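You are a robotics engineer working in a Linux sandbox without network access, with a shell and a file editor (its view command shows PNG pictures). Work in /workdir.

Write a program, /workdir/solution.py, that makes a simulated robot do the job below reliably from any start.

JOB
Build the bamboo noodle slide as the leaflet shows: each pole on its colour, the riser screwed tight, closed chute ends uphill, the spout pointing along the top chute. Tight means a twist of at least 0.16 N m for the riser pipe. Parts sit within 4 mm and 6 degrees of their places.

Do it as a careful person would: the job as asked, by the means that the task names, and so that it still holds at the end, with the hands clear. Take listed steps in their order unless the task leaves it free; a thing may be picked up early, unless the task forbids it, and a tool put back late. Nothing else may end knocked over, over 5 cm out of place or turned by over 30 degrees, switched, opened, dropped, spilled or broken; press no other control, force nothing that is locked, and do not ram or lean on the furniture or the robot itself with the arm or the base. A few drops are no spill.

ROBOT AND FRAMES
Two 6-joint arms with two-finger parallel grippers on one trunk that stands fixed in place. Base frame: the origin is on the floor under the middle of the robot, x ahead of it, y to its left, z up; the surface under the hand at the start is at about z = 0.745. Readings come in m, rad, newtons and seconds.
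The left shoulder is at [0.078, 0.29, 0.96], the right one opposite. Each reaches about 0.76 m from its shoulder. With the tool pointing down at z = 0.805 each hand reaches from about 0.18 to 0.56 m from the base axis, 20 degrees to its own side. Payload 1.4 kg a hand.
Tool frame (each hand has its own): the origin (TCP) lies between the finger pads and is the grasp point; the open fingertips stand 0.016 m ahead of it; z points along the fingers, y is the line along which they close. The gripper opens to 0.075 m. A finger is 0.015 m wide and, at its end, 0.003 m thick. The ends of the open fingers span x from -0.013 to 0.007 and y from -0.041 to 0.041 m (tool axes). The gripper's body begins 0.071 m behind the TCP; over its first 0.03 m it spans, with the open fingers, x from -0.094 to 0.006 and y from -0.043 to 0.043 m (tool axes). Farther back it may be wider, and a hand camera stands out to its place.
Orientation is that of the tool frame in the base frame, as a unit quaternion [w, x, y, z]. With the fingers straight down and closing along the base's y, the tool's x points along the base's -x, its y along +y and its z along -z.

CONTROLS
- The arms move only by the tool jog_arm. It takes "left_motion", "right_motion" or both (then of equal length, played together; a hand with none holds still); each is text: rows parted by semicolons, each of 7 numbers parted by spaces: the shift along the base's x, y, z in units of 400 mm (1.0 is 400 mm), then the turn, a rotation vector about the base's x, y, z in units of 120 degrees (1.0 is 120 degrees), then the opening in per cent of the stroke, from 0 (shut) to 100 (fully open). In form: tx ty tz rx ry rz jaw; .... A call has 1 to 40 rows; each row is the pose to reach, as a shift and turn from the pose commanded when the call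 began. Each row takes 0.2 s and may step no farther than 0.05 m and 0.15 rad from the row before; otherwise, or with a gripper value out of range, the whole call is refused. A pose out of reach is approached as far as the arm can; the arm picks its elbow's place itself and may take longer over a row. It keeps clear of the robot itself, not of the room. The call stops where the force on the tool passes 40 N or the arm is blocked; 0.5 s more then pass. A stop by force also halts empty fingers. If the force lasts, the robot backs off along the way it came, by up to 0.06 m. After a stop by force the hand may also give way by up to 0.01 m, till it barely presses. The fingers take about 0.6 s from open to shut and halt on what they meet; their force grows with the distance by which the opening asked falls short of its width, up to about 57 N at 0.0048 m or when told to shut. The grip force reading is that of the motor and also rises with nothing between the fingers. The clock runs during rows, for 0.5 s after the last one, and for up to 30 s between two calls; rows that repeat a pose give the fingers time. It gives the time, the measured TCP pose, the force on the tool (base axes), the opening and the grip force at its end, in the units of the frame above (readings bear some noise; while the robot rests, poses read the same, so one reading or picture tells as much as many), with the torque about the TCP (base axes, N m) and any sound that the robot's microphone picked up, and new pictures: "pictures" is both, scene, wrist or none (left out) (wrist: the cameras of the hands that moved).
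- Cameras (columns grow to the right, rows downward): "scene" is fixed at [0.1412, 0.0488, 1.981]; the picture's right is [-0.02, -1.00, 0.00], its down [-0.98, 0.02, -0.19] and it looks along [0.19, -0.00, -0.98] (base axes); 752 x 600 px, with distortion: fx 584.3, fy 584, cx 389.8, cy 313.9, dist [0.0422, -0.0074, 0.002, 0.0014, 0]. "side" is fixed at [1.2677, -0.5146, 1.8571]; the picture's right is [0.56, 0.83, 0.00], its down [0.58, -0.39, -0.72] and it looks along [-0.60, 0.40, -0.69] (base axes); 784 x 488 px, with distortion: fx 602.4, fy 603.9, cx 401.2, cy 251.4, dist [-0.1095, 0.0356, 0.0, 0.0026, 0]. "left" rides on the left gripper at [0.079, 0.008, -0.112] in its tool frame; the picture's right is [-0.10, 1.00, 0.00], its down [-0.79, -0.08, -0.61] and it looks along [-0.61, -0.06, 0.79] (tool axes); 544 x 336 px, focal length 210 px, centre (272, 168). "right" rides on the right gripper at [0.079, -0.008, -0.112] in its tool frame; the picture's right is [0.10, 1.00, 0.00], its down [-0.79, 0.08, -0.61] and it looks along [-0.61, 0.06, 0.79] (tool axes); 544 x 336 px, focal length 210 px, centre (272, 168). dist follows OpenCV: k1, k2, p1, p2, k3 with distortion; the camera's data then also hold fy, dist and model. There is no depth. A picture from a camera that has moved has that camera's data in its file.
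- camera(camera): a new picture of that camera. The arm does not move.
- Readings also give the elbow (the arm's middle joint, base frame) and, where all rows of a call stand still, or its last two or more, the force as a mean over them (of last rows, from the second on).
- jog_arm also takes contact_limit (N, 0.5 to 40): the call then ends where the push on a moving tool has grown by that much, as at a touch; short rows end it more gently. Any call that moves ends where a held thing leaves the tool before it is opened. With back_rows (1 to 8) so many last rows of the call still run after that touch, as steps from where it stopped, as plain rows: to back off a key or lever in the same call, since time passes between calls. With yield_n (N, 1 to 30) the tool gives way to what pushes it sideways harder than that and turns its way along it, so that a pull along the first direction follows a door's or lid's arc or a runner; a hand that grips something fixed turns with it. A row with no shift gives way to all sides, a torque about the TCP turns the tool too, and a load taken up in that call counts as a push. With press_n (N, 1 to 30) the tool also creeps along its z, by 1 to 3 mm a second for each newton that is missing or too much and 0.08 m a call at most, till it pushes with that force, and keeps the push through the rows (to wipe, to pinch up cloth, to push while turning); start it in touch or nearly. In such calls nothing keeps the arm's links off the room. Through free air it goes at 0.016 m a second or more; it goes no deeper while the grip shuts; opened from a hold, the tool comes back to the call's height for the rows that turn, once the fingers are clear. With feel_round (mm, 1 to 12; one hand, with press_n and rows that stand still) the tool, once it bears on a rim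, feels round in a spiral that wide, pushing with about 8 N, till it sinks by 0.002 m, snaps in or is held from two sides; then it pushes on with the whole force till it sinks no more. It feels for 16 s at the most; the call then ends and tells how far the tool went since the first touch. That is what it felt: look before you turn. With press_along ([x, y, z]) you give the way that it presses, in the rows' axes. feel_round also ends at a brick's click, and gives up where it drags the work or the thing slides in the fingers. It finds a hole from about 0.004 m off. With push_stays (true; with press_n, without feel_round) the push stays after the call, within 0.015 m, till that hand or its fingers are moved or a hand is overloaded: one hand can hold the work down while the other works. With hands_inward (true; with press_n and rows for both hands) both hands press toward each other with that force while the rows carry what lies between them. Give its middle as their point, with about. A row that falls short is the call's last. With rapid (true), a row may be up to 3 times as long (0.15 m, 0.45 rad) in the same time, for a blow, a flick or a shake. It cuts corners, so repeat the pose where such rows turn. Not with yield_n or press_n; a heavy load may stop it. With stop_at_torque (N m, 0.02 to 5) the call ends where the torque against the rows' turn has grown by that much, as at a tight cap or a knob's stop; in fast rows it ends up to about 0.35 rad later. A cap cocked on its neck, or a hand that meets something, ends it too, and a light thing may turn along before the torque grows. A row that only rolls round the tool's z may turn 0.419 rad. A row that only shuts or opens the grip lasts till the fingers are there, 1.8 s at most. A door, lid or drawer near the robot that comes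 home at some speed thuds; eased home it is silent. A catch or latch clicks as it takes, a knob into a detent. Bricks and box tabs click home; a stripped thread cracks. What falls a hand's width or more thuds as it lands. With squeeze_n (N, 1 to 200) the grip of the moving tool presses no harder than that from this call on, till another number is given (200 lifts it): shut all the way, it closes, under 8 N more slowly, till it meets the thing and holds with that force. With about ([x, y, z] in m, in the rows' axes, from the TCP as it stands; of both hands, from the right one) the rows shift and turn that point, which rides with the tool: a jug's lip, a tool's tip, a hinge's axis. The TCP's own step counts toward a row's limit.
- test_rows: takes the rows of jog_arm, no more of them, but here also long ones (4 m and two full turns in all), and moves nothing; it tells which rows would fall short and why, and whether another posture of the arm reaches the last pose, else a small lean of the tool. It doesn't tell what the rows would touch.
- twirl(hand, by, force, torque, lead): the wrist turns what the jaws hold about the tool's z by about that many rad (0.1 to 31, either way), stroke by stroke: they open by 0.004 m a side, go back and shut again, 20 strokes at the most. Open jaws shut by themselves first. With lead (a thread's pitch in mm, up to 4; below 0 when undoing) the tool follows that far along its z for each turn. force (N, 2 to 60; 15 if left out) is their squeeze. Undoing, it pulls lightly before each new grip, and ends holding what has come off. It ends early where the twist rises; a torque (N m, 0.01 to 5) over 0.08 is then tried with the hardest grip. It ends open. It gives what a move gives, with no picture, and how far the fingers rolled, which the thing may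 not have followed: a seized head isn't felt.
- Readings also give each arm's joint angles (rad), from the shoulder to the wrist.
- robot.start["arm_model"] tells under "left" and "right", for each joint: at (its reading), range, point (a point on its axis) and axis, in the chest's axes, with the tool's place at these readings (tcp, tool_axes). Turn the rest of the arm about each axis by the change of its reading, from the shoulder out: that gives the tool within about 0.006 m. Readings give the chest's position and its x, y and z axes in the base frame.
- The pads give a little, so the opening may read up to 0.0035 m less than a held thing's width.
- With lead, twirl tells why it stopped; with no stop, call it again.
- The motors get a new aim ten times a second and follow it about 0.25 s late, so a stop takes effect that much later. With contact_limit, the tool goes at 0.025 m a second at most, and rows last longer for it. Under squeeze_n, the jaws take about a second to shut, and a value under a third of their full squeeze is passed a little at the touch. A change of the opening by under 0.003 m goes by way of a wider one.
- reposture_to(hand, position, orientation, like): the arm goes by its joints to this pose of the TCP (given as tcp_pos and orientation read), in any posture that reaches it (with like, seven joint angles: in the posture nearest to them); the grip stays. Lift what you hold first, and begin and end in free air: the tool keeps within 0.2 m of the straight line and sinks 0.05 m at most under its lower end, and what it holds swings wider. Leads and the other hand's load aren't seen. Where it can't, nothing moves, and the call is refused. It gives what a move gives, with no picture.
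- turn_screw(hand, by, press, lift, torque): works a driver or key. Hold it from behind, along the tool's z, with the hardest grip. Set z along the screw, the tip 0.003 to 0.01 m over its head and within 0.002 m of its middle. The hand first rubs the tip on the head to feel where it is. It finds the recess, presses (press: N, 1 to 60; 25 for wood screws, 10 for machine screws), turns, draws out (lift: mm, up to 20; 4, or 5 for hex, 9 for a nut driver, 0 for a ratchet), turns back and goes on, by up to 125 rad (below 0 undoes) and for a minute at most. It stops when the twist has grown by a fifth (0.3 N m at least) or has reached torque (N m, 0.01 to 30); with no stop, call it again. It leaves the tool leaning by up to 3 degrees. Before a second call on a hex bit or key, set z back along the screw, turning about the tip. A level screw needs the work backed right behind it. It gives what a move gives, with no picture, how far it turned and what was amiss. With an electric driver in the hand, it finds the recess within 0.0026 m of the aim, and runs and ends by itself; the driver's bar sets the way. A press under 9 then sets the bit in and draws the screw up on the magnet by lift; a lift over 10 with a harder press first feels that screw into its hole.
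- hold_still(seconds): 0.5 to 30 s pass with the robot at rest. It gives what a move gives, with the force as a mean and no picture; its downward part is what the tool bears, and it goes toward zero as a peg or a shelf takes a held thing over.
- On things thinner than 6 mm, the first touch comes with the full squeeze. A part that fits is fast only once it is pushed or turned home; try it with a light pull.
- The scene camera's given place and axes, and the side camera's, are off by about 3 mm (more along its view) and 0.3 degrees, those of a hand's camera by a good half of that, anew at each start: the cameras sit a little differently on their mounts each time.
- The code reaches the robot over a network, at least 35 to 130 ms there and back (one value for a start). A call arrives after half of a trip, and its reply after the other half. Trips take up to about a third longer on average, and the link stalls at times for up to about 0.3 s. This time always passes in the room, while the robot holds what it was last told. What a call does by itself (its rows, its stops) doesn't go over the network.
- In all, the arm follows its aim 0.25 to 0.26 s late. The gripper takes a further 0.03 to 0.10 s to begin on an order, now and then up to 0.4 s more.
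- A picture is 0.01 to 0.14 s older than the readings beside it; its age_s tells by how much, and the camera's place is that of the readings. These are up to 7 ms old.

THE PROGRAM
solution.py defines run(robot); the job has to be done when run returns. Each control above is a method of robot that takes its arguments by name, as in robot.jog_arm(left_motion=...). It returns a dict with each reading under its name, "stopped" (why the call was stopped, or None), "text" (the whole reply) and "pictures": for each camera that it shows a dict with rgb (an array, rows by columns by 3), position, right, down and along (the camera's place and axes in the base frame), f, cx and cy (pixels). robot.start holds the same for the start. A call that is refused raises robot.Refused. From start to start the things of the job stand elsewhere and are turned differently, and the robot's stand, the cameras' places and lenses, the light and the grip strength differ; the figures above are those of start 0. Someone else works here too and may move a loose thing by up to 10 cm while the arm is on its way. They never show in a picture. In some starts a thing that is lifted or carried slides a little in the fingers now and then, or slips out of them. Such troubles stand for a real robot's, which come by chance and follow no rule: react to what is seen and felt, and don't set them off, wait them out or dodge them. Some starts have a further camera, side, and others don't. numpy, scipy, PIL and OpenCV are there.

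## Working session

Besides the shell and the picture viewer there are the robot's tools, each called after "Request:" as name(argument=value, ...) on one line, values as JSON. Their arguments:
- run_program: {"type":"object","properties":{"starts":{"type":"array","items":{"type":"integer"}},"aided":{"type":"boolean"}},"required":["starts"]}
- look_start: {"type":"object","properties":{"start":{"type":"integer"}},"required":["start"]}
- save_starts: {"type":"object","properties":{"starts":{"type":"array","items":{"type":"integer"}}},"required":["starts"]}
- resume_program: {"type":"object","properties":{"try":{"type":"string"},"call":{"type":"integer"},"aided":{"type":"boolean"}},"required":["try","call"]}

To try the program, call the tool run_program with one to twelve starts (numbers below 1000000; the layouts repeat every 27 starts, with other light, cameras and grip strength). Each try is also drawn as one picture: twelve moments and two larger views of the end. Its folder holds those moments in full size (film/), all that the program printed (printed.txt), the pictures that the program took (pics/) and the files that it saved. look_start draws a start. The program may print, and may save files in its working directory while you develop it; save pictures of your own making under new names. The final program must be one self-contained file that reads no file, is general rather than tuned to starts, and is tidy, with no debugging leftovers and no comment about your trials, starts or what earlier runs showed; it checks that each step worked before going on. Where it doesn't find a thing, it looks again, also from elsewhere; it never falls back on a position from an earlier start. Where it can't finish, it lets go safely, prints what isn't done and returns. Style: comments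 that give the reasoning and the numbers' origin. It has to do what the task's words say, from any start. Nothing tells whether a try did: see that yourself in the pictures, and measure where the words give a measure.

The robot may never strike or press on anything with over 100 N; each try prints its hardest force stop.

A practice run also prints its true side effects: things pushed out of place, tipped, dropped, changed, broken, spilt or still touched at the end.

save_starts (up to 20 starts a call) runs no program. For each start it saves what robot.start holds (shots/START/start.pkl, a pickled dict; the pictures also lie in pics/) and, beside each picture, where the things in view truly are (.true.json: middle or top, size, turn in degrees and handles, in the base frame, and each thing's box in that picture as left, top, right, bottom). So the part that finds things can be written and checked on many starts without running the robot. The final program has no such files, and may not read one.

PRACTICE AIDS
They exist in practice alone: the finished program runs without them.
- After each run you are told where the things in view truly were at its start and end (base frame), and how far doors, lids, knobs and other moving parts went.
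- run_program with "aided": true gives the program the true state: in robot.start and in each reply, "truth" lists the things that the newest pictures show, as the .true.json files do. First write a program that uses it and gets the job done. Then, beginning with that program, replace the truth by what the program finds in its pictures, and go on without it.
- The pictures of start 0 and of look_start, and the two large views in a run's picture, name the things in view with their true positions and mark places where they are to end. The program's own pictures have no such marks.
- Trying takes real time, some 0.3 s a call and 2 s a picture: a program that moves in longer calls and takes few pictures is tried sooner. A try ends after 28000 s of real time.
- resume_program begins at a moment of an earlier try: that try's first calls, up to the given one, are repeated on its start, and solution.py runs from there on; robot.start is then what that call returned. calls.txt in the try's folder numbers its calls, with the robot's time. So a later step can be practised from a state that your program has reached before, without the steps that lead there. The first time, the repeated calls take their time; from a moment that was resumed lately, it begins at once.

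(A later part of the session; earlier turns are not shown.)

```bash
cd /workdir; ls; ls m x runs; wc -l m/*.py x/*.py *.py
```

```text
aid.py
build.py
bundle.py
cal.pkl
chk.py
dev.py
dims.py
fake.py
hpar.pkl
k0.py
m
mont.py
ov.py
pics
pre.py
qpar.pkl
rec.py
runs
shots
shp0.py
solution.py
src
start0
stats.py
stiff.py
t.py
t2.py
util.py
v
x
zoom.py
m:
10_geometry.py
20_shapes.py
30_belief.py
40_sight.py
50_world.py
60_plan.py
65_find.py
70_rig.py
75_hands.py

runs:
003_start21
004_start0
005_start21
005_start4
005_start8
006_start0
007_start0
007_start1
007_start15
007_start4
008_start0
008_start1
008_start15
008_start4
009_start0
010_start0
011_start0
011_start10

x:
common.py
e1.py
e2.py
s1.py
   145 m/10_geometry.py
   289 m/20_shapes.py
   242 m/30_belief.py
   209 m/40_sight.py
   136 m/50_world.py
   209 m/60_plan.py
   186 m/65_find.py
   121 m/70_rig.py
   102 m/75_hands.py
    29 x/common.py
    30 x/e1.py
    50 x/e2.py
    18 x/s1.py
    20 aid.py
    15 build.py
    47 bundle.py
    11 chk.py
    36 dev.py
    27 dims.py
    10 fake.py
    22 k0.py
    16 mont.py
    11 ov.py
    13 pre.py
    56 rec.py
    68 shp0.py
  1783 solution.py
    14 stats.py
    24 stiff.py
     6 t.py
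    19 t2.py
    13 util.py
    17 zoom.py
  3994 total
```

```bash
cd /workdir; cat m/10_geometry.py m/20_shapes.py
```

```text
"""Builds the bamboo noodle slide with two soft arms.

The arms truly lie some millimetres and degrees from where they are read, so nothing is done by
dead reckoning. One Kalman filter holds the arms' errors, the cameras' mounts and the pose of every
part; each picture corrects it by matching the outlines of the parts' models to the picture's edges.
A planner picks hand, grip and way for each part, and every step is checked by sight or by feel.

Lengths are in metres and angles in radians. A pose is a 4 x 4 matrix; most functions also take
stacks of them.
"""
import copy
import math
from collections import namedtuple

import cv2
import numpy as np
from scipy.ndimage import minimum_filter1d
from scipy.sparse.csgraph import dijkstra
from scipy.spatial.transform import Rotation

PI = math.pi
DEG = PI / 180
UP = np.array([0.0, 0.0, 1.0])
TABLE_Z = 0.745
STROKE = 0.075


# ---------------------------------------------------------------------------------------- geometry

def norm(v):
    return np.linalg.norm(v, axis=-1)


def unit(v):
    return v / np.maximum(norm(v)[..., None], 1e-12)


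def turn(axis, angle):
    """Pose that turns about the x (0), y (1) or z (2) axis."""
    angle = np.asarray(angle, float)
    T = np.zeros(angle.shape + (4, 4))
    i, j = (axis + 1) % 3, (axis + 2) % 3
    T[..., axis, axis] = T[..., 3, 3] = 1
    T[..., i, i] = T[..., j, j] = np.cos(angle)
    T[..., j, i] = np.sin(angle)
    T[..., i, j] = -T[..., j, i]
    return T


def shift(x=0.0, y=0.0, z=0.0):
    p = np.stack(np.broadcast_arrays(x, y, z), -1)
    T = np.tile(np.eye(4), p.shape[:-1] + (1, 1))
    T[..., :3, 3] = p
    return T


def pose(R, p):
    T = np.eye(4)
    T[:3, :3], T[:3, 3] = R, p
    return T


def inv(T):
    out = np.array(T)
    out[..., :3, :3] = np.swapaxes(T[..., :3, :3], -1, -2)
    out[..., :3, 3:] = -out[..., :3, :3] @ T[..., :3, 3:]
    return out


def apply(T, points):
    points = np.asarray(points, float)
    if points.ndim == 1:
        return T[..., :3, :3] @ points + T[..., :3, 3]
    return points @ np.swapaxes(T[..., :3, :3], -1, -2) + T[..., None, :3, 3]


def rotvec(T):
    return Rotation.from_matrix(T[..., :3, :3]).as_rotvec()


def twist(x):
    """Pose from a shift and a rotation vector."""
    return pose(Rotation.from_rotvec(x[3:6]).as_matrix(), x[:3])


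def untwist(T):
    return np.r_[T[:3, 3], rotvec(T)]


def adjoint(T):
    """Carries a small twist from the frame T into the frame that T is given in."""
    A = np.zeros((6, 6))
    A[:3, :3] = A[3:, 3:] = T[:3, :3]
    A[:3, 3:] = np.cross(T[:3, 3], T[:3, :3].T).T
    return A


def between(A, B, share):
    """The pose that lies this share of the straight way from A to B."""
    w = rotvec(B @ inv(A))
    R = Rotation.from_rotvec(w * share).as_matrix() @ A[:3, :3]
    return pose(R, A[:3, 3] + share * (B[:3, 3] - A[:3, 3]))


def angle_between(a, b):
    return np.arccos(np.clip((unit(a) * unit(b)).sum(-1), -1, 1))


def wrap(angle, period=2 * PI):
    return (angle + period / 2) % period - period / 2


def heading(T):
    return np.arctan2(T[..., 1, 0], T[..., 0, 0])


def stand_up(T, axis=UP, about=(0, 0, 0)):
    """T, tipped about one of its points by the least angle that lays its z along the axis."""
    w = unit(np.cross(T[:3, 2], axis)) * angle_between(T[:3, 2], axis)
    at = shift(*apply(T, about))
    return at @ twist(np.r_[0, 0, 0, w]) @ inv(at) @ T


def along(a, b):
    """A frame in the middle between a and b, with its z toward b."""
    a, b = np.asarray(a, float), np.asarray(b, float)
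    z = unit(b - a)
    x = unit(np.cross(z, np.eye(3)[np.abs(z).argmin()]))
    return pose(np.c_[x, np.cross(z, x), z], (a + b) / 2)


def grid(*ranges):
    """All combinations of the values, as one flat array for each range."""
    return [g.ravel() for g in np.meshgrid(*ranges, indexing="ij")]


def spread(*sigmas):
    return np.diag(np.square(np.hstack(sigmas)))


def aim(yaw, tilt, roll=0.0):
    """Tool that points down, then is tilted by this much toward the heading yaw."""
    return turn(2, yaw) @ turn(1, PI - np.asarray(tilt)) @ turn(2, roll)


# ------------------------------------------------------------------------------------------ models

# Colour of each material relative to the grey bench top, which cancels a camera's colour cast:
# log(red / green), log(green / blue), their tolerances, and the range of log(green) from shade to
# full light. None stands for a surface of unknown colour.
COLOURS = {
    "any": None,
    "robot": None,
    "bench": (0.01, 0.01, 0.05, 0.06, -0.80, 0.30),
    "board": (0.335, 0.355, 0.07, 0.09, -0.65, 0.25),
    "wood": (0.11, 0.25, 0.05, 0.08, -0.55, 0.70),
    "red": (1.05, 0.09, 0.25, 0.18, -1.45, -0.50),
    "white": (-0.03, -0.03, 0.06, 0.08, 0.05, 0.90),
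    "blue": (-0.45, -0.61, 0.18, 0.18, -0.95, -0.10),
    "black": (-0.01, 0.00, 0.09, 0.12, -1.65, -0.50),
    "yellow": (0.13, 1.08, 0.08, 0.30, -0.20, 0.70),
    "brass": (0.21, 0.60, 0.10, 0.22, -0.85, 0.55),
    "green": (-0.17, 0.57, 0.07, 0.16, -1.00, 0.40),
    "cane": (0.03, 0.27, 0.04, 0.08, -0.25, 0.75),
    "pith": (0.02, 0.23, 0.04, 0.08, 0.10, 0.85),
    "rack": (0.15, 0.30, 0.05, 0.08, -0.70, 0.25),
    "hoop": (0.50, 0.50, 0.25, 0.25, -1.30, 0.00),
    "wicker": (0.15, 0.42, 0.05, 0.10, -0.75, 0.50),
    "paper": (0.00, 0.01, 0.04, 0.06, 0.00, 1.00),
}
MATERIAL = {name: i for i, name in enumerate(COLOURS)}
ANY, ROBOT, BENCH = MATERIAL["any"], MATERIAL["robot"], MATERIAL["bench"]


def loft(rings, paints, ends, cap=None):
    """Closed mesh through rings of equally many points: (points, triangles, materials).

    A paint is the material of one band, or a list with one for each of its panels."""
    rings = np.asarray(rings, float)
    k, n = rings.shape[:2]
    faces, names = [], []
    for i in range(k - 1):
        for j in range(n):
            a, b = i * n + j, i * n + (j + 1) % n
            faces += [(a, b, b + n), (a, b + n, a + n)]
            names += [paints[i] if isinstance(paints[i], str) else paints[i][j]] * 2
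    for t in cap or [(0, j, j + 1) for j in range(1, n - 1)]:
        faces += [t[::-1], tuple((k - 1) * n + v for v in t)]
        names += ends
    return rings.reshape(-1, 3), np.array(faces), np.array([MATERIAL[m] for m in names])


def lathe(profile, paints, ends, n=20):
    a = np.arange(n) * 2 * PI / n
    return loft([np.c_[r * np.cos(a), r * np.sin(a), np.full(n, z)] for r, z in profile], paints, ends)


def rod(r, z0, z1, paint, n=16):
    return lathe([(r, z0), (r, z1)], [paint], [paint] * 2, n)


def box(lo, hi, paint):
    ring = [(lo[0], lo[1]), (hi[0], lo[1]), (hi[0], hi[1]), (lo[0], hi[1])]
    return loft([[(x, y, z) for x, y in ring] for z in (lo[2], hi[2])], [paint], [paint] * 2)


def trough(under, over, x0, x1, outside, inside, rim):
    """Prism along x between a lower and an upper line of (y, z) points."""
    n = len(under)
    ring = list(under) + list(over)[::-1]
    cap = [t for j in range(n - 1) for t in ((j, j + 1, 2 * n - 2 - j), (j, 2 * n - 2 - j, 2 * n - 1 - j))]
    panels = [outside] * (n - 1) + [rim] + [inside] * (n - 1) + [rim]
    return loft([[(x, y, z) for y, z in ring] for x in (x0, x1)], [panels], [rim] * 2, cap)


def moved(T, piece):
    return (apply(T, piece[0]),) + piece[1:]


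class Shape:
    """A mesh with its edges, for predicting how a thing looks."""

    def __init__(self, *pieces):
        first = np.cumsum([0] + [len(p[0]) for p in pieces])
        self.points = np.vstack([p[0] for p in pieces])
        self.faces = np.vstack([p[1] + k for p, k in zip(pieces, first)])
        self.paint = np.concatenate([p[2] for p in pieces])
        t = self.points[self.faces]
        doubled = np.cross(t[:, 1] - t[:, 0], t[:, 2] - t[:, 0])
        self.normals, self.areas = unit(doubled), norm(doubled) / 2
        self.levels = (self.normals * t[:, 0]).sum(1)
        edges = np.sort(np.vstack([self.faces[:, k] for k in ([0, 1], [1, 2], [2, 0])]), 1)
        order = np.lexsort(edges.T)
        edges, sides = edges[order][::2], np.tile(np.arange(len(t)), 3)[order].reshape(-1, 2)
        flat = (self.normals[sides[:, 0]] * self.normals[sides[:, 1]]).sum(1)
        repainted = self.paint[sides[:, 0]] != self.paint[sides[:, 1]]
        keep = (flat < 0.9999) | repainted
        self.edges, self.sides, self.sharp = edges[keep], sides[keep], ((flat < 0.8) | repainted)[keep]
        self.middle = (self.points.min(0) + self.points.max(0)) / 2
        self.radius = norm(self.points - self.middle).max()

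    def scatter(self, n):
        """Evenly strewn surface points with their normals and materials, and the area of each."""
        total = np.cumsum(self.areas)
        k = np.searchsorted(total, (np.arange(n) + 0.5) / n * total[-1])
        weights = np.random.default_rng(0).dirichlet(np.ones(3), n)
        points = np.einsum("nk,nkc->nc", weights, self.points[self.faces[k]])
        return points, self.normals[k], self.paint[k], total[-1] / n


# What must not be hit is described more coarsely: a solid is a box around the frame T, with its
# upright edges rounded by "corner" and all of it padded. What moves is a set of balls (x, y, z, r).
Solid = namedtuple("Solid", "T half corner pad")


def block(lo, hi, T=np.eye(4)):
    lo, hi = np.array(lo, float), np.array(hi, float)
    return Solid(T @ shift(*(lo + hi) / 2), (hi - lo) / 2, 0.0, 0.0)


def drum(r, z0, z1, x=0.0, y=0.0):
    return Solid(shift(x, y, (z0 + z1) / 2), np.array([r, r, (z1 - z0) / 2]), r, 0.0)


def beads(a, b, r):
    n = int(math.dist(a, b) / r) + 2
    return np.c_[np.linspace(a, b, n), np.full(n, r)]


def wreath(radius, z, r, n=16):
    a = np.arange(n) * 2 * PI / n
    return np.c_[radius * np.cos(a), radius * np.sin(a), np.full(n, z), np.full(n, r)]


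# Places on the board, from the middle of its top, with x away from the robot and y to the left.
# These and the parts' sizes below are the kit's own dimensions.
PEGS = {"red": (-0.078, -0.1387), "white": (-0.0055, -0.155), "blue": (0.0843, -0.155),
        "black": (0.088, -0.0707), "yellow": (0.088, 0.0985)}
STUD, TUB_SEAT, POST = (0.088, 0.1845), (-0.052, 0.108), (-0.078, 0.0008)
BOARD_THICK, PEG_HIGH, FLANGE_HIGH, STUD_HIGH, POST_HIGH = 0.018, 0.026, 0.004, 0.0165, 0.058
POLE_LONG = {"red": 0.0725, "white": 0.1185, "blue": 0.1295, "black": 0.1755, "yellow": 0.1955}
PIN_HIGH, RISER_LONG, NIPPLE_HIGH = 0.0135, 0.26, 0.014
CHUTE_LONG = {"short": 0.19, "medium": 0.27, "long": 0.30}
CHUTE_DEEP, SADDLE_HIGH, TUB_HIGH, STRAINER_HIGH, RIM_THICK = 0.024, 0.0178, 0.048, 0.023, 0.005
RACK_THICK, FEET = 0.02, 0.002
RACK_SLOTS = {"blue": (-0.03, 0.06), "red": (-0.03, 0.0), "white": (-0.03, -0.06),
              "yellow": (0.03, 0.06), "riser": (0.03, 0.0), "black": (0.03, -0.06)}


class Kind:
    """All that is known of a sort of thing before it is seen. Its frame is at its foot, z up."""

    def __init__(self, pieces, solids, balls=None, period=2 * PI, grips=(), falls=()):
        self.pieces, self.shape, self.solids, self.balls = pieces, Shape(*pieces), solids, balls
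        self.period = period          # it looks the same after this turn about z; 0 if it is round
        self.copies = turn(2, np.arange(0, 2 * PI - 0.01, period or 15 * DEG))
        self.grips = list(grips)
        self.rests = [shift(z=-apply(T, self.shape.points)[:, 2].min()) @ T for T in [np.eye(4), *falls]]


# A way to hold a thing: the tool's pose in the thing's frame, the width between the pads, the
# opening to come in with, and how much worse it is than the best way.
Grip = namedtuple("Grip", "T width opening cost")


def degrees(first, last, step=15):
    return np.arange(first, last + 1, step) * DEG


def pipe_grips(top, width):
    """Across the pipe, at some depth under its top; the hand can only come from above near the top."""
    depths = np.arange(0.012, top - 0.035, 0.025)
    return [Grip(shift(z=top - d) @ aim(0, t) @ shift(0.002, 0, -0.003), width, 0.05, abs(t - 0.7) * 0.3 + 2 * d)
            for d in depths for t in degrees(-15, 135) if d < 0.02 or t > 0.7]


def fork_piece():
    half = [(0.0115, SADDLE_HIGH), (0.0232, 0.0274), (0.0289, 0.04), (0.034, 0.04)]
    over = [(-y, z) for y, z in half[::-1]] + half
    return trough([(y, 0) for y, _ in over], over, -0.011, 0.011, "wood", "wood", "wood")


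def fork_kind():
    balls = np.vstack([beads((0, -0.024, 0.01), (0, 0.024, 0.01), 0.013),
                       [(0, 0.027, 0.03, 0.013), (0, -0.027, 0.03, 0.013)]])
    # The flat faces are gripped under the saddle. Its ends fit the jaws with only 3.5 mm to spare.
    grips = [Grip(shift(z=0.0095 + 0.007 * abs(math.sin(t))) @ aim(PI / 2, t) @ shift(0.002, 0, -0.01),
                  0.022, 0.04, 0.3 * abs(t)) for t in degrees(-165, 180)]
    grips += [Grip(shift(z=0.021) @ aim(0, t) @ shift(0.002, 0, -0.006), 0.068, STROKE, 2 + 0.3 * abs(t))
              for t in degrees(-165, 180)]
    return Kind([fork_piece()], [block((-0.011, -0.034, 0), (0.011, 0.034, 0.04))], balls, PI, grips,
                [turn(1, PI / 2), turn(0, PI), turn(0, PI / 2)])


def board_kind():
    plate = (-0.125, -0.21, -BOARD_THICK), (0.125, 0.21, 0)
    post = (-0.02, -0.011, 0), (0.02, 0.011, POST_HIGH)
    pieces = [box(*plate, "board"), rod(0.01, -BOARD_THICK - FEET, -BOARD_THICK, "black", 4), moved(shift(*POST), box(*post, "wood")),
              moved(shift(*POST, POST_HIGH) @ turn(2, PI / 2), fork_piece()),
              moved(shift(*STUD), rod(0.018, 0, FLANGE_HIGH, "brass", 20)),
              moved(shift(*STUD), rod(0.007, FLANGE_HIGH, STUD_HIGH, "brass"))]
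    solids = [block(*plate), drum(0.009, 0, STUD_HIGH, *STUD),
              block((-0.034, -0.011, 0), (0.034, 0.011, POST_HIGH + 0.04), shift(*POST))]
    for colour, at in PEGS.items():
        pieces += [moved(shift(*at), rod(0.021, 0, 0.0003, colour, 24)),
                   moved(shift(*at), rod(0.0076, 0.0003, PEG_HIGH, "wood"))]
        solids.append(drum(0.008, 0, PEG_HIGH, *at))
    for k in range(4):
        cleat, T = ((0.0685, -0.01, 0), (0.0742, 0.01, 0.0085)), shift(*TUB_SEAT) @ turn(2, (k + 0.5) * PI / 2)
        pieces.append(moved(T, box(*cleat, "wood")))
        solids.append(block(*cleat, T))
    return Kind(pieces, solids)


def pole_kind(colour):
    top, r, band = POLE_LONG[colour], 0.0145, 0.0153
    profile = [(r, 0), (r, top - 0.024), (band, top - 0.0239), (band, top - 0.0071), (r, top - 0.007), (r, top)]
    pieces = [lathe(profile, ["green", colour, colour, colour, "green"], ["pith", "pith"]),
              rod(0.0046, top, top + PIN_HIGH, "wood", 12)]
    solids = [drum(0.015, 0, top), drum(0.005, top, top + PIN_HIGH)]
    return Kind(pieces, solids, beads((0, 0, 0.012), (0, 0, top), 0.016), 0, pipe_grips(top, 0.03),
                [turn(1, PI / 2)])


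def riser_kind():
    r, top = 0.0155, RISER_LONG
    pieces = [lathe([(r, 0), (r, 0.0235), (r, top)], ["brass", "green"], ["brass", "pith"]),
              rod(0.0072, top, top + NIPPLE_HIGH, "brass", 12)]
    solids = [drum(r, 0, top), drum(0.008, top, top + NIPPLE_HIGH)]
    return Kind(pieces, solids, beads((0, 0, 0.012), (0, 0, top), 0.017), 0, pipe_grips(top, 0.031),
                [turn(1, PI / 2)])


def wall_grips(radius, z, width):
    """One finger inside the wall and one outside; the curve of the wall makes a tilt costly."""
    return [Grip(shift(0, y, z) @ aim(0, t) @ shift(0.002, 0, -0.008), width, width + 0.024, t * t)
            for y in (radius, -radius) for t in degrees(-30, 45)]


def tub_kind():
    heights = [0, 0.0108, 0.0148, 0.0333, 0.0373, TUB_HIGH]
    profile = [(0.0644 + 0.035 * z, z) for z in heights] + [(0.0605, TUB_HIGH), (0.0605, 0.0055)]
    paints = ["wood", "hoop", "wood", "hoop", "wood", "wood", "wood"]
    return Kind([lathe(profile, paints, ["wood", "wood"], 32)], [drum(0.066, 0, TUB_HIGH)],
                np.vstack([wreath(0.05, 0.014, 0.018), wreath(0.05, 0.034, 0.018)]), 0,
                wall_grips(0.063, TUB_HIGH - 0.012, 0.006), [turn(0, PI)])


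def strainer_kind():
    top, under = STRAINER_HIGH, STRAINER_HIGH - RIM_THICK
    profile = [(0.053, 0), (0.056, under), (0.0678, under), (0.0678, top), (0.0534, top), (0.052, 0.005)]
    return Kind([lathe(profile, ["wicker"] * 5, ["wicker"] * 2, 32)], [drum(0.068, 0, top)],
                wreath(0.055, 0.012, 0.014, 20), 0, wall_grips(0.0605, top - 0.006, 0.0145), [turn(0, PI)])


def spout_kind():
    nozzle = along((0.012, 0, 0.02), (0.068, 0, 0.022))
    pieces = [lathe([(0.016, 0), (0.016, 0.034)], ["green"], ["green", "pith"]),
              moved(nozzle, rod(0.0055, -0.028, 0.028, "green", 12))]
    solids = [drum(0.016, 0, 0.034), block((0, -0.006, 0.014), (0.069, 0.006, 0.028))]
    balls = np.vstack([(0, 0, 0.017, 0.021), beads((0.02, 0, 0.021), (0.064, 0, 0.021), 0.008)])
    grips = [Grip(shift(z=0.019) @ aim(a + b, t) @ shift(0.002, 0, -0.005), 0.032, 0.05, 0.5 * abs(a) + 0.2 * abs(t))
             for a in degrees(-30, 30) for b in (0, PI) for t in degrees(-165, 180)]
    return Kind(pieces, solids, balls, grips=grips, falls=[turn(0, PI / 2), turn(0, -PI / 2), turn(0, PI)])


def chute_kind(size):
    """Half a cane along x, closed at its end toward -x."""
    end, a = CHUTE_LONG[size] / 2, np.linspace(-PI / 2, PI / 2, 9)
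    under = list(zip(0.026 * np.sin(a), CHUTE_DEEP * (1 - np.cos(a))))
    over = list(zip(0.0208 * np.sin(a), CHUTE_DEEP - 0.0205 * np.cos(a)))
    wall = [(y, min(z, 0.0219)) for y, z in over]
    pieces = [trough(under, over, -end, end, "green", "cane", "cane"),
              trough(wall, [(y, 0.022) for y, _ in over], -end + 0.0001, -end + 0.007, "wicker", "wicker", "wicker")]
    balls = np.vstack([beads((0.01 - end, y, 0.013), (end - 0.01, y, 0.013), 0.015) for y in (-0.012, 0.012)])
    # Across the rims, where it is widest; away from the middle its weight twists it in the fingers.
    grips = [Grip(shift(x, 0, 0.019) @ aim(a, t) @ shift(0.002, 0, -0.003), 0.052, 0.07, 0.2 * abs(t) + 300 * x * x)
             for x in np.arange(-0.075, 0.076, 0.015) for a in (0, PI) for t in degrees(-165, 180)]
    return Kind(pieces, [block((-end, -0.026, 0), (end, 0.026, CHUTE_DEEP))], balls, grips=grips, falls=[turn(0, PI)])


def rack_kind():
    plate = (-0.054, -0.084, FEET), (0.054, 0.084, RACK_THICK)
    pegs = [drum(0.008, 0, RACK_THICK + PEG_HIGH, *at) for at in RACK_SLOTS.values()]
    return Kind([box(*plate, "rack"), rod(0.01, 0, FEET, "black", 4)], [block(*plate)] + pegs)


def leaflet_kind():
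    """An A3 sheet that leans back by 30 degrees on a prop."""
    sheet, lean = ((0, -0.21, 0), (0.002, 0.21, 0.297)), turn(1, 30 * DEG)
    return Kind([moved(lean, box(*sheet, "paper"))],
                [block((-0.004, -0.215, 0), (0.1, 0.215, 0.3), lean), block((0, -0.215, 0), (0.2, 0.215, 0.05))])
```

```bash
cd /workdir; cat m/30_belief.py m/40_sight.py
```

```text
# ------------------------------------------------------------------------------------------ belief

class Belief:
    """The joint covariance of all small errors; each node keeps its own best values."""

    def __init__(self):
        self.P = np.zeros((0, 0))
        self.nodes = []

    def enrol(self, node, covariance):
        n, k = len(self.P), len(covariance)
        self.P = np.pad(self.P, (0, k))
        self.P[n:, n:] = covariance
        self.nodes.append(node)
        return slice(n, n + k)

    def correct(self, step):
        for node in self.nodes:
            node.correct(step[node.index])

    def tell(self, A, miss, covariance):
        """Takes in that A times the state is larger by "miss" than believed."""
        gain = np.linalg.solve(A @ self.P @ A.T + covariance, A @ self.P).T
        self.correct(gain @ miss)
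        self.P -= gain @ A @ self.P
        self.P = (self.P + self.P.T) / 2


class Body:
    """A thing or a camera, with its pose T in its parent's frame (None: the base frame)."""

    def __init__(self, belief, name, kind=None):
        self.belief, self.name, self.kind = belief, name, kind
        self.index = belief.enrol(self, np.zeros((6, 6)))
        self.parent, self.T = None, None       # T is None as long as the thing is not found
        self.support = 0.0                     # share of its outline that the last look confirmed

    def put(self, parent, T, covariance):
        """Starts afresh from this pose in the base frame; the covariance is in the body's frame."""
        self.parent, self.T = parent, T if parent is None else inv(parent.pose()) @ T
        P = self.belief.P
        P[self.index, :] = P[:, self.index] = 0
        P[self.index, self.index] = covariance

    def loosen(self, covariance):
        self.belief.P[self.index, self.index] += covariance

    def correct(self, step):
        if self.T is not None and step.any():
            self.T = self.T @ twist(step)

    def pose(self):
        return self.T if self.parent is None else self.parent.pose() @ self.T

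    def jacobian(self):
        """How the state moves the body, as a twist about the base frame's origin."""
        J = np.zeros((6, len(self.belief.P))) if self.parent is None else self.parent.jacobian()
        J[:, self.index] += adjoint(self.pose())
        return J

    def own(self, covariance, frame):
        """A covariance about the given frame, expressed in the body's own."""
        A = adjoint(inv(self.pose()) @ frame)
        return A @ covariance @ A.T

    def lying(self, slide, swing):
        """Covariance of a thing that rests on a level surface."""
        middle = shift(*apply(self.pose(), self.kind.shape.middle))
        return self.own(spread(slide, slide, 0.0003, 0.004, 0.004, swing), middle)


# --------------------------------------------------------------------------------------------- arm

# The chain of robot.start["arm_model"]: each joint's axis and its place on the link before.
AXES = (2, 1, 1, 1, 0, 2)
LINKS = [shift(), shift(0.02), shift(z=0.264), shift(-0.06, 0, 0.245), shift(z=0.074), shift()]
TOOL = shift(0.044, 0, 0.1663)
LOWEST = np.array([-2.58, -1.5359, 0.0349, -1.5359, -1.5359, -2.0595])
HIGHEST = np.array([2.58, 2.0595, 3.0543, 1.5359, 1.5359, 2.0595])

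# A finger is a slim pyramid with its flat front at x = 0.007: z, x of its back edge, thickness.
FINGER = np.array([(-0.066, -0.09, 0.024), (-0.056, -0.065, 0.025), (-0.04, -0.043, 0.0187),
                   (-0.022, -0.031, 0.0109), (-0.004, -0.02, 0.0052), (0.008, -0.0107, 0.0036),
                   (0.0141, -0.0045, 0.0021)])

# The rest of the arm as rods (link, from, to, radius); link 6 is the tool.
RODS = [(2, (0, -0.015, 0), (0, 0.015, 0), 0.05), (2, (-0.06, 0, 0.02), (-0.06, 0, 0.24), 0.04),
        (3, (0, 0, 0), (0, 0, 0.04), 0.044), (3, (-0.07, 0, 0.074), (0, 0, 0.074), 0.038),
        (6, (-0.044, 0, -0.16), (-0.044, 0, -0.1), 0.034), (6, (-0.01, 0, -0.115), (0.07, 0, -0.118), 0.009),
        (6, (0.083, 0, -0.118), (0.088, 0, -0.122), 0.02)]
UPPER_ARM = (1, (0, 0, -0.06), (0, 0, 0.264), 0.048)


def finger_shape(side):
    rings = [[(0.007, 0, z), (0.007, side * t, z), (back, side * 0.002, z), (back, 0, z)][::side]
             for z, back, t in FINGER]
    return Shape(loft(rings, ["robot"] * len(FINGER), ["robot"] * 2))


def finger_balls():
    """Balls of the finger on the +y side when the jaws are shut."""
    balls = []
    for z in (0.0135, 0.007, 0.0, -0.009, -0.019, -0.031, -0.044, -0.058):
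        back, thick = (np.interp(z, FINGER[:, 0], FINGER[:, k]) for k in (1, 2))
        for share in (0.0, 1.0) if z > 0.005 else (0.0, 0.5, 1.0):
            r = max(thick * (1 - 0.6 * share) / 2, 0.0022)
            balls.append(((0.007 - r) * (1 - share) + (back + r) * share, r, z, r))
    return np.array(balls)


FINGER_SHAPES = {side: finger_shape(side) for side in (1, -1)}
FINGER_BALLS = finger_balls()
PALM_BALLS = np.array([(x, y, -0.081, 0.016) for x in np.linspace(-0.08, -0.008, 4) for y in (-0.034, -0.012, 0.012, 0.034)])
PALM_SHAPE = Shape(box((-0.09, -0.043, -0.1), (0.011, 0.043, -0.066), "robot"))
ROD_SHAPES = [(link, Shape(moved(along(a, b), rod(r, -math.dist(a, b) / 2 - r, math.dist(a, b) / 2 + r, "robot", 8))))
              for link, a, b, r in RODS + [UPPER_ARM]]


def hand_balls(opening):
    """The hand in the tool frame; the fingers come first."""
    finger = FINGER_BALLS + [0, opening / 2, 0, 0]
    return np.vstack([finger, finger * [1, -1, 1, 1], PALM_BALLS] + [beads(*r[1:]) for r in RODS if r[0] == 6])


def weight_torques(q):
    """Rough torque of the arm's own weight on each joint; it bends the arm a little."""
    a2, a3, a4 = np.moveaxis(np.cumsum(q[..., 1:4], -1), -1, 0)
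    t4 = np.sin(a4) * (0.92 + 0.47 * np.cos(q[..., 4]))
    t3 = t4 + 4.4 * np.sin(a3) - 1.25 * np.cos(a3)
    return np.stack([0 * t3, t3 + 7.4 * np.sin(a2), t3, t4, 0.47 * np.sin(q[..., 4]) * np.cos(a4), 0 * t3], -1)


class Arm:
    """One arm: the readings q, and how the true joints differ from them."""

    OFFSET, FLEX, PLAY, SLOP, BASE = (slice(k, k + 6) for k in range(0, 30, 6))
    SLOP_SIGMA = np.array([0.0016, 0.001, 0.001, 0.002, 0.002, 0.002])

    def __init__(self, belief, name):
        self.belief, self.name = belief, name
        self.side = 1 if name == "left" else -1
        self.shoulder = shift(0.06, 0.3 * self.side, 0.96)
        # The hand is said to be off by 2 to 6 degrees, most of which sits in the light wrist joints.
        self.errors = np.zeros(30)
        self.errors[self.FLEX] = 0, 0.0006, 0.0005, 0.008, 0.01, 0
        self.errors[self.PLAY] = -0.0007, 0, 0, 0, -0.0011, -0.0017
        self.index = belief.enrol(self, spread(
            (0.012, 0.012, 0.015, 0.04, 0.04, 0.04), (0, 0.0003, 0.0003, 0.004, 0.005, 0),
            (0.001, 0, 0, 0.0007, 0.001, 0.001), self.SLOP_SIGMA, [0.005] * 3, [0.007] * 3))
        self.q, self.lean = None, np.zeros(6)   # lean: the side of its play that each joint lies on
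        self.width, self.force, self.moment = STROKE, np.zeros(3), np.zeros(3)
        self.aimed, self.opening, self.load = None, STROKE, None     # aimed: the readings last asked for

    def chain(self, q):
        frames, T = [], self.shoulder
        for j, (axis, link) in enumerate(zip(AXES, LINKS)):
            T = T @ link @ turn(axis, q[..., j])
            frames.append(T)
        return np.stack(frames + [T @ TOOL], -3)

    def as_read(self, q):
        return self.chain(q)[..., 6, :, :]

    def base(self):
        return self.shoulder @ twist(self.errors[self.BASE]) @ inv(self.shoulder)

    def bend(self, q):
        e = self.errors
        return e[self.OFFSET] + e[self.FLEX] * weight_torques(q) + e[self.PLAY] * self.lean + e[self.SLOP]

    def links(self, q):
        return self.base() @ self.chain(q + self.bend(q))

    def pose(self):
        return self.links(self.q)[6]

    def solve(self, T, margin=0.04):
        """Readings that truly bring the tool to T, and whether they keep off the joints' stops."""
        T = inv(self.base() @ self.shoulder) @ T @ inv(TOOL)
        w = T[..., :3, 3]
        q1 = np.arctan2(w[..., 1], w[..., 0])
        M = turn(2, -q1) @ T
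        pitch = wrap(np.arctan2(M[..., 0, 2], M[..., 2, 2]) - PI / 2) + PI / 2
        r, z = M[..., 0, 3] - 0.02 - 0.074 * np.sin(pitch), w[..., 2] - 0.074 * np.cos(pitch)
        upper, fore, crank = 0.264, math.hypot(0.06, 0.245), math.atan2(0.06, 0.245)
        cosine = (r * r + z * z - upper ** 2 - fore ** 2) / (2 * upper * fore)
        elbow = np.arccos(np.clip(cosine, -1, 1))
        q2 = np.arctan2(r, z) - np.arctan2(fore * np.sin(elbow), upper + fore * np.cos(elbow))
        q = np.stack([q1, q2, elbow + crank, pitch - q2 - elbow - crank,
                      -np.arcsin(np.clip(M[..., 1, 2], -1, 1)), np.arctan2(M[..., 1, 0], M[..., 1, 1])], -1)
        q = q - self.bend(q - self.bend(q))
        return q, (q[..., 2] > crank + 0.15 + 3 * margin) & (elbow > 0) & (self.slack(q) > margin)

    @staticmethod
    def slack(q):
        return np.minimum(q - LOWEST, HIGHEST - q).min(-1)

    def screws(self, frames):
        """Twist about the base frame's origin that each joint causes."""
        axes = np.array([frames[j][:3, axis] for j, axis in enumerate(AXES)])
        return np.c_[np.cross(frames[:6, :3, 3], axes), axes].T

    def jacobian(self):
        S = self.screws(self.links(self.q))
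        J = np.zeros((6, len(self.belief.P)))
        J[:, self.index] = np.hstack([S, S * weight_torques(self.q), S * self.lean, S, adjoint(self.shoulder)])
        return J

    def correct(self, step):
        self.errors += step

    def read(self, reply):
        j, s = reply[self.name + "_joint angles"], -self.side
        q = np.array([s * j[0], j[1], j[3], j[4], s * (j[5] - PI / 2), s * j[6]])
        # Angles come rounded to 1 mrad, the tool's place to 0.1 mm: the latter sharpens the former.
        frames = self.chain(q)
        J = (adjoint(shift(*-frames[6][:3, 3])) @ self.screws(frames))[:3]
        q += J.T @ np.linalg.solve(J @ J.T + 0.01 * np.eye(3), reply[self.name + "_tcp_pos"] - frames[6][:3, 3])
        if self.q is None:
            self.aimed = q
        elif np.abs(q - self.q).max() > 0.0015:
            # What the model leaves out changes as the joints travel, so it is forgotten bit by bit.
            self.lean = np.clip(self.lean + (q - self.q) / 0.01, -1, 1)
            keep = np.exp(-np.abs(q - self.q) / 0.3 - np.abs(q - self.q).max() / 0.6 - 0.02)
            k, P = np.arange(self.index.start, self.index.stop)[self.SLOP], self.belief.P
            self.errors[self.SLOP] *= keep
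            P[k, :] *= keep[:, None]
            P[:, k] *= keep
            P[k, k] += (1 - keep ** 2) * self.SLOP_SIGMA ** 2
        self.q, self.width = q, reply[self.name + "_gripper_width"]
        self.force = np.array(reply.get(self.name + "_mean force", reply[self.name + "_wrist_force"]))
        self.moment = np.array(reply[self.name + "_moment"])

    def fingers(self):
        return [(FINGER_SHAPES[s], self.pose() @ shift(y=s * self.width / 2)) for s in (1, -1)]

    def hull(self, with_camera):
        frames = self.links(self.q)
        shapes = ROD_SHAPES if with_camera else ROD_SHAPES[:-3] + ROD_SHAPES[-1:]
        return [(PALM_SHAPE, frames[6])] + [(shape, frames[link]) for link, shape in shapes]


# ------------------------------------------------------------------------------------------- sight

COLOUR_TABLE = np.array([c or (0, 0, 99, 99, -99, 99) for c in COLOURS.values()], np.float32)


def likeness(tint, paint):
    """How well colours fit materials, from 0 to 1; dark pixels are noisier and get more room."""
    c = COLOUR_TABLE[paint]
    grain = 0.0006 * np.exp(-2 * tint[..., 2])
    off = np.maximum(np.maximum(c[..., 4] - tint[..., 2], tint[..., 2] - c[..., 5]), 0) / 0.15
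    d2 = ((tint[..., 0] - c[..., 0]) ** 2 / (c[..., 2] ** 2 + grain)
          + (tint[..., 1] - c[..., 1]) ** 2 / (c[..., 3] ** 2 + 2 * grain) + off ** 2)
    return 1 / (1 + (d2 / 4) ** 2)


def sample(image, uv):
    flat = uv.reshape(-1, 2).astype(np.float32)
    rows = np.pad(flat, ((0, 1024 - len(flat) % 1024), (0, 0))).reshape(-1, 1024, 2)
    values = cv2.remap(image, rows, None, cv2.INTER_LINEAR, borderMode=cv2.BORDER_REPLICATE)
    return values.reshape((-1,) + image.shape[2:])[:len(flat)].reshape(uv.shape[:-1] + image.shape[2:])


def given_pose(picture):
    axes = np.array([picture["right"], picture["down"], picture["along"]], float).T
    return pose(Rotation.from_matrix(axes).as_matrix(), picture["position"])


class View:
    """One picture, freed of lens distortion."""

    def __init__(self, picture, camera):
        self.camera, self.T = camera, camera.pose()
        self.f = np.array([picture["f"], picture.get("fy", picture["f"])], float)
        self.c = np.array([picture["cx"], picture["cy"]], float) - 0.5
        self.rgb = np.asarray(picture["rgb"], np.float32)[:, :, :3].copy()
        self.size = np.array(self.rgb.shape[1::-1])
        if np.any(picture.get("dist")):
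            K = np.array([[self.f[0], 0, self.c[0]], [0, self.f[1], self.c[1]], [0, 0, 1]])
            maps = cv2.initUndistortRectifyMap(K, np.array(picture["dist"], float), None, K,
                                               self.rgb.shape[1::-1], cv2.CV_32FC1)
            self.rgb = cv2.remap(self.rgb, *maps, cv2.INTER_CUBIC).clip(0, 255)
        self.robot = []                        # the robot's own shapes as they stood
        self.seen = {}                         # for each thing: edge points confirmed, and expected

    def pixels(self, P):
        return P[..., :2] / np.maximum(P[..., 2:], 1e-3) * self.f + self.c

    def shows(self, P, border=3):
        uv = self.pixels(P)
        return (P[..., 2] > 0.02) & (uv > border).all(-1) & (uv < self.size - 1 - border).all(-1)

    def tint(self, rgb):
        L = np.log(rgb + 4) - self.camera.grey
        return np.stack([L[..., 0] - L[..., 1], L[..., 1] - L[..., 2], L[..., 1]], -1)


class Rays:
    """Tells what lies behind a pixel, given shapes and their poses in the base frame."""

    def __init__(self, view, things):
        self.view, back = view, inv(view.T)
        triangles, paint, owner = [], [], []
        for i, (shape, T) in enumerate(things):
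            T = back @ T
            facing = shape.normals @ inv(T)[:3, 3] > shape.levels
            triangles.append(apply(T, shape.points)[shape.faces[facing]])
            paint.append(shape.paint[facing])
            owner.append(np.full(facing.sum(), i))
        t = np.vstack(triangles)
        uv = t[..., :2] / np.maximum(t[..., 2:], 1e-4) * view.f + view.c
        lo, hi = uv.min(1), uv.max(1)
        k = (t[..., 2].max(1) > 0.02) & (hi > 0).all(1) & (lo < view.size - 1).all(1)
        t, self.paint, self.owner = t[k], np.concatenate(paint)[k], np.concatenate(owner)[k]
        self.lo, self.hi = lo[k].astype(np.float32), hi[k].astype(np.float32)
        self.walls = np.cross(t[:, [1, 2, 0]], t[:, [2, 0, 1]])
        self.volume = (t[:, 0] * self.walls[:, 0]).sum(1)

    def nearest(self, uv, i, j):
        """Depth, material and owner at the pixels, trying pixel i with triangle j."""
        depth, paint, owner = np.full(len(uv), 9.0), np.full(len(uv), ANY), np.full(len(uv), -1)
        ray = np.c_[(uv - self.view.c) / self.view.f, np.ones(len(uv))]
        w = np.einsum("nab,nb->na", self.walls[j], ray[i])
        inside = (w.max(1) <= 0) & (w.sum(1) < 0)
        z = self.volume[j[inside]] / w[inside].sum(1)
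        order = np.argsort(-z)
        i, j = i[inside][order], j[inside][order]
        depth[i], paint[i], owner[i] = z[order], self.paint[j], self.owner[j]
        return depth, paint, owner

    def at(self, uv):
        k = np.flatnonzero((self.hi >= uv.min(0)).all(1) & (self.lo <= uv.max(0)).all(1))
        u, v = uv.astype(np.float32).T[:, :, None]
        i, j = np.nonzero((u >= self.lo[k, 0]) & (u <= self.hi[k, 0]) & (v >= self.lo[k, 1]) & (v <= self.hi[k, 1]))
        return self.nearest(uv, i, k[j])

    def image(self, step):
        """The same for every step-th pixel of the whole picture."""
        w, h = (self.view.size + step - 1) // step
        lo = np.ceil(self.lo / step).clip(0, [w, h]).astype(int)
        span = np.maximum(np.floor(self.hi / step).clip(-1, [w - 1, h - 1]).astype(int) - lo + 1, 0)
        count = span.prod(1)
        j = np.repeat(np.arange(len(lo)), count)
        row, column = np.divmod(np.arange(len(j)) - (np.cumsum(count) - count)[j], span[j, 0])
        v, u = grid(np.arange(h), np.arange(w))
        found = self.nearest(np.c_[u, v] * float(step), (lo[j, 1] + row) * w + lo[j, 0] + column, j)
        return [a.reshape(h, w) for a in found]


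class Trace:
    """The visible edges of one shape in one view, and the picture's edges that may be theirs.

    Its seven unknowns are the shape's twist in the camera's frame and a swelling of its outline,
    which bloom and blur cause and which must not pass for a change of distance."""

    SPACING = 3.0

    def __init__(self, rays, me, shape, T):
        self.view = view = rays.view
        T = inv(view.T) @ T
        facing = (shape.normals @ inv(T)[:3, 3] > shape.levels)[shape.sides]
        ends = apply(T, shape.points)[shape.edges[(facing[:, 0] != facing[:, 1]) | (facing[:, 0] & shape.sharp)]]
        a, b = ends[:, 0], ends[:, 1]
        steps = norm(np.cross(a, b)) / np.maximum((a[:, 2] + b[:, 2]) / 2, 0.04) ** 2 * view.f[0] / self.SPACING
        steps = np.minimum(steps, 150) * (np.maximum(a[:, 2], b[:, 2]) > 0.02)
        total = np.cumsum(steps)
        marks = np.arange(0.5, steps.sum())
        k = np.searchsorted(total, marks)
        P = b[k] + (a[k] - b[k]) * ((total[k] - marks) / steps[k])[:, None]
        inside = view.shows(P)
        P, k = P[inside], k[inside]
        self.count = len(P)
        if not self.count:
            return
        uv = view.pixels(P)
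        n = unit(view.pixels(P + 1e-4 * unit(b[k] - a[k])) - uv)[:, ::-1] * [-1, 1]
        beside = uv + n * np.array([-0.15, 0.15, -1.6, 1.6])[:, None, None]
        depth, paint, owner = (x.reshape(4, -1) for x in rays.at(beside.reshape(-1, 2)))
        mine = owner == me
        masked = (paint == ROBOT) & ~mine & (depth < P[:, 2] + 0.01)
        ok = (depth[:2].min(0) > P[:, 2] - 0.0015) & mine[:2].any(0) & ~masked.any(0)
        P, self.uv, self.n, self.paint, mine = P[ok], uv[ok], n[ok], paint[2:, ok], mine[:, ok]
        self.count = len(P)
        if not self.count:
            return
        # A crease between faces of one colour may be lit alike on both sides: its lack proves nothing.
        self.telling = self.paint[0] != self.paint[1]
        g = np.c_[self.n * view.f / P[:, 2:], -(self.n * view.f * P[:, :2]).sum(1) / P[:, 2] ** 2]
        self.J = np.c_[g, np.cross(P, g), mine[0] * 1.0 - mine[1]]
        # Noise of half a pixel, and the models are good to about half a millimetre.
        self.weight = np.where(self.telling, 1, 0.4) / (0.5 ** 2 + (0.0005 * view.f[0] / P[:, 2]) ** 2)
        # What all edges of a thing share does not average out.
        middle = P.mean(0)
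        A = adjoint(shift(*middle))
        self.floor = np.diag([0.0] * 6 + [0.25 ** 2])
        self.floor[:6, :6] = A @ spread([0.0002 + 0.12 * middle[2] / view.f[0]] * 3, [0.0015] * 3) @ A.T

    def scan(self, reach):
        """Finds the three best edges across each point that have the right colours on both sides."""
        self.reach = reach
        t = np.arange(-2 * math.ceil(reach) - 5, 2 * math.ceil(reach) + 6) / 2
        line = self.uv[:, None] + self.n[:, None] * t[:, None]
        aside = self.n[:, None, ::-1] * [1, -1]
        colour = sum(sample(self.view.rgb, line + aside * s) for s in (-1, 0, 1)) / 3
        slope = norm(colour[:, 5:-3] - colour[:, 3:-5])
        before, here, after = slope[:, :-2], slope[:, 1:-1], slope[:, 2:]
        tint = self.view.tint(colour)
        fit = ((0.08 + 0.92 * likeness(tint[:, 1:-9], self.paint[0][:, None]))
               * (0.08 + 0.92 * likeness(tint[:, 9:-1], self.paint[1][:, None])))
        sharp = np.clip((here / (colour[:, 5:-5].mean(2) + 25) - 0.03) / 0.13, 0, 1)
        score = sharp * fit * ((here >= before) & (here > after))
        best = np.argsort(-score * np.exp(-(t[5:-5] / reach) ** 2 / 2), 1)[:, :3]
        offset = t[5:-5] + 0.25 * (before - after) / np.minimum(before - 2 * here + after, -1e-6)
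        self.score = np.take_along_axis(score, best, 1)
        self.offset = np.take_along_axis(offset, best, 1).clip(-99, 99)

    def equations(self, y, blur):
        pull = self.score / (1 + ((self.offset - (self.J @ y)[:, None]) / blur) ** 2) ** 2
        target = (pull * self.offset).sum(1) / (pull.sum(1) + 1e-9)
        weighted = self.J.T * (pull.max(1) * self.weight / max(1, blur))
        return weighted @ self.J, weighted @ target

    def confirmed(self, y):
        """How many points that ought to show as edges do, and how many there are."""
        close = np.exp(-((self.offset - (self.J @ y)[:, None]) / 1.3) ** 2)
        return (np.minimum(2.5 * self.score, 1) * close).max(1)[self.telling].sum(), self.telling.sum()


def align(traces, jacobians, P, taken, reach):
    """One round of fitting: from the prior covariance P and the step taken so far to the whole step.

    Returns that step, the loss of covariance, and each trace's own seven unknowns."""
    A = np.vstack([np.pad(J, ((0, 1), (0, 0))) for J in jacobians])
    blocks = [slice(k, k + 7) for k in range(0, len(A), 7)]
    S = A @ P @ A.T
    for trace, b in zip(traces, blocks):
        S[b, b] += trace.floor
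        doubt = np.sqrt(((trace.J @ S[b, b]) * trace.J).sum(1).mean())
        trace.scan(np.clip(2.5 * doubt + 1, 2, reach))
    before, y, H, g = A @ taken, np.zeros(len(A)), np.zeros_like(S), np.zeros(len(A))
    for share in (0.6, 0.45, 0.33, 0.24, 0.17, 0.12, 0.1):
        for trace, b in zip(traces, blocks):
            H[b, b], g[b] = trace.equations(y[b], max(share * trace.reach, 0.9))
        M = np.eye(len(A)) + H @ S
        k = np.linalg.solve(M, g + H @ before)
        y = S @ k - before
    AP = A @ P
    return AP.T @ k, AP.T @ np.linalg.solve(M, H) @ AP, [y[b] for b in blocks]
```

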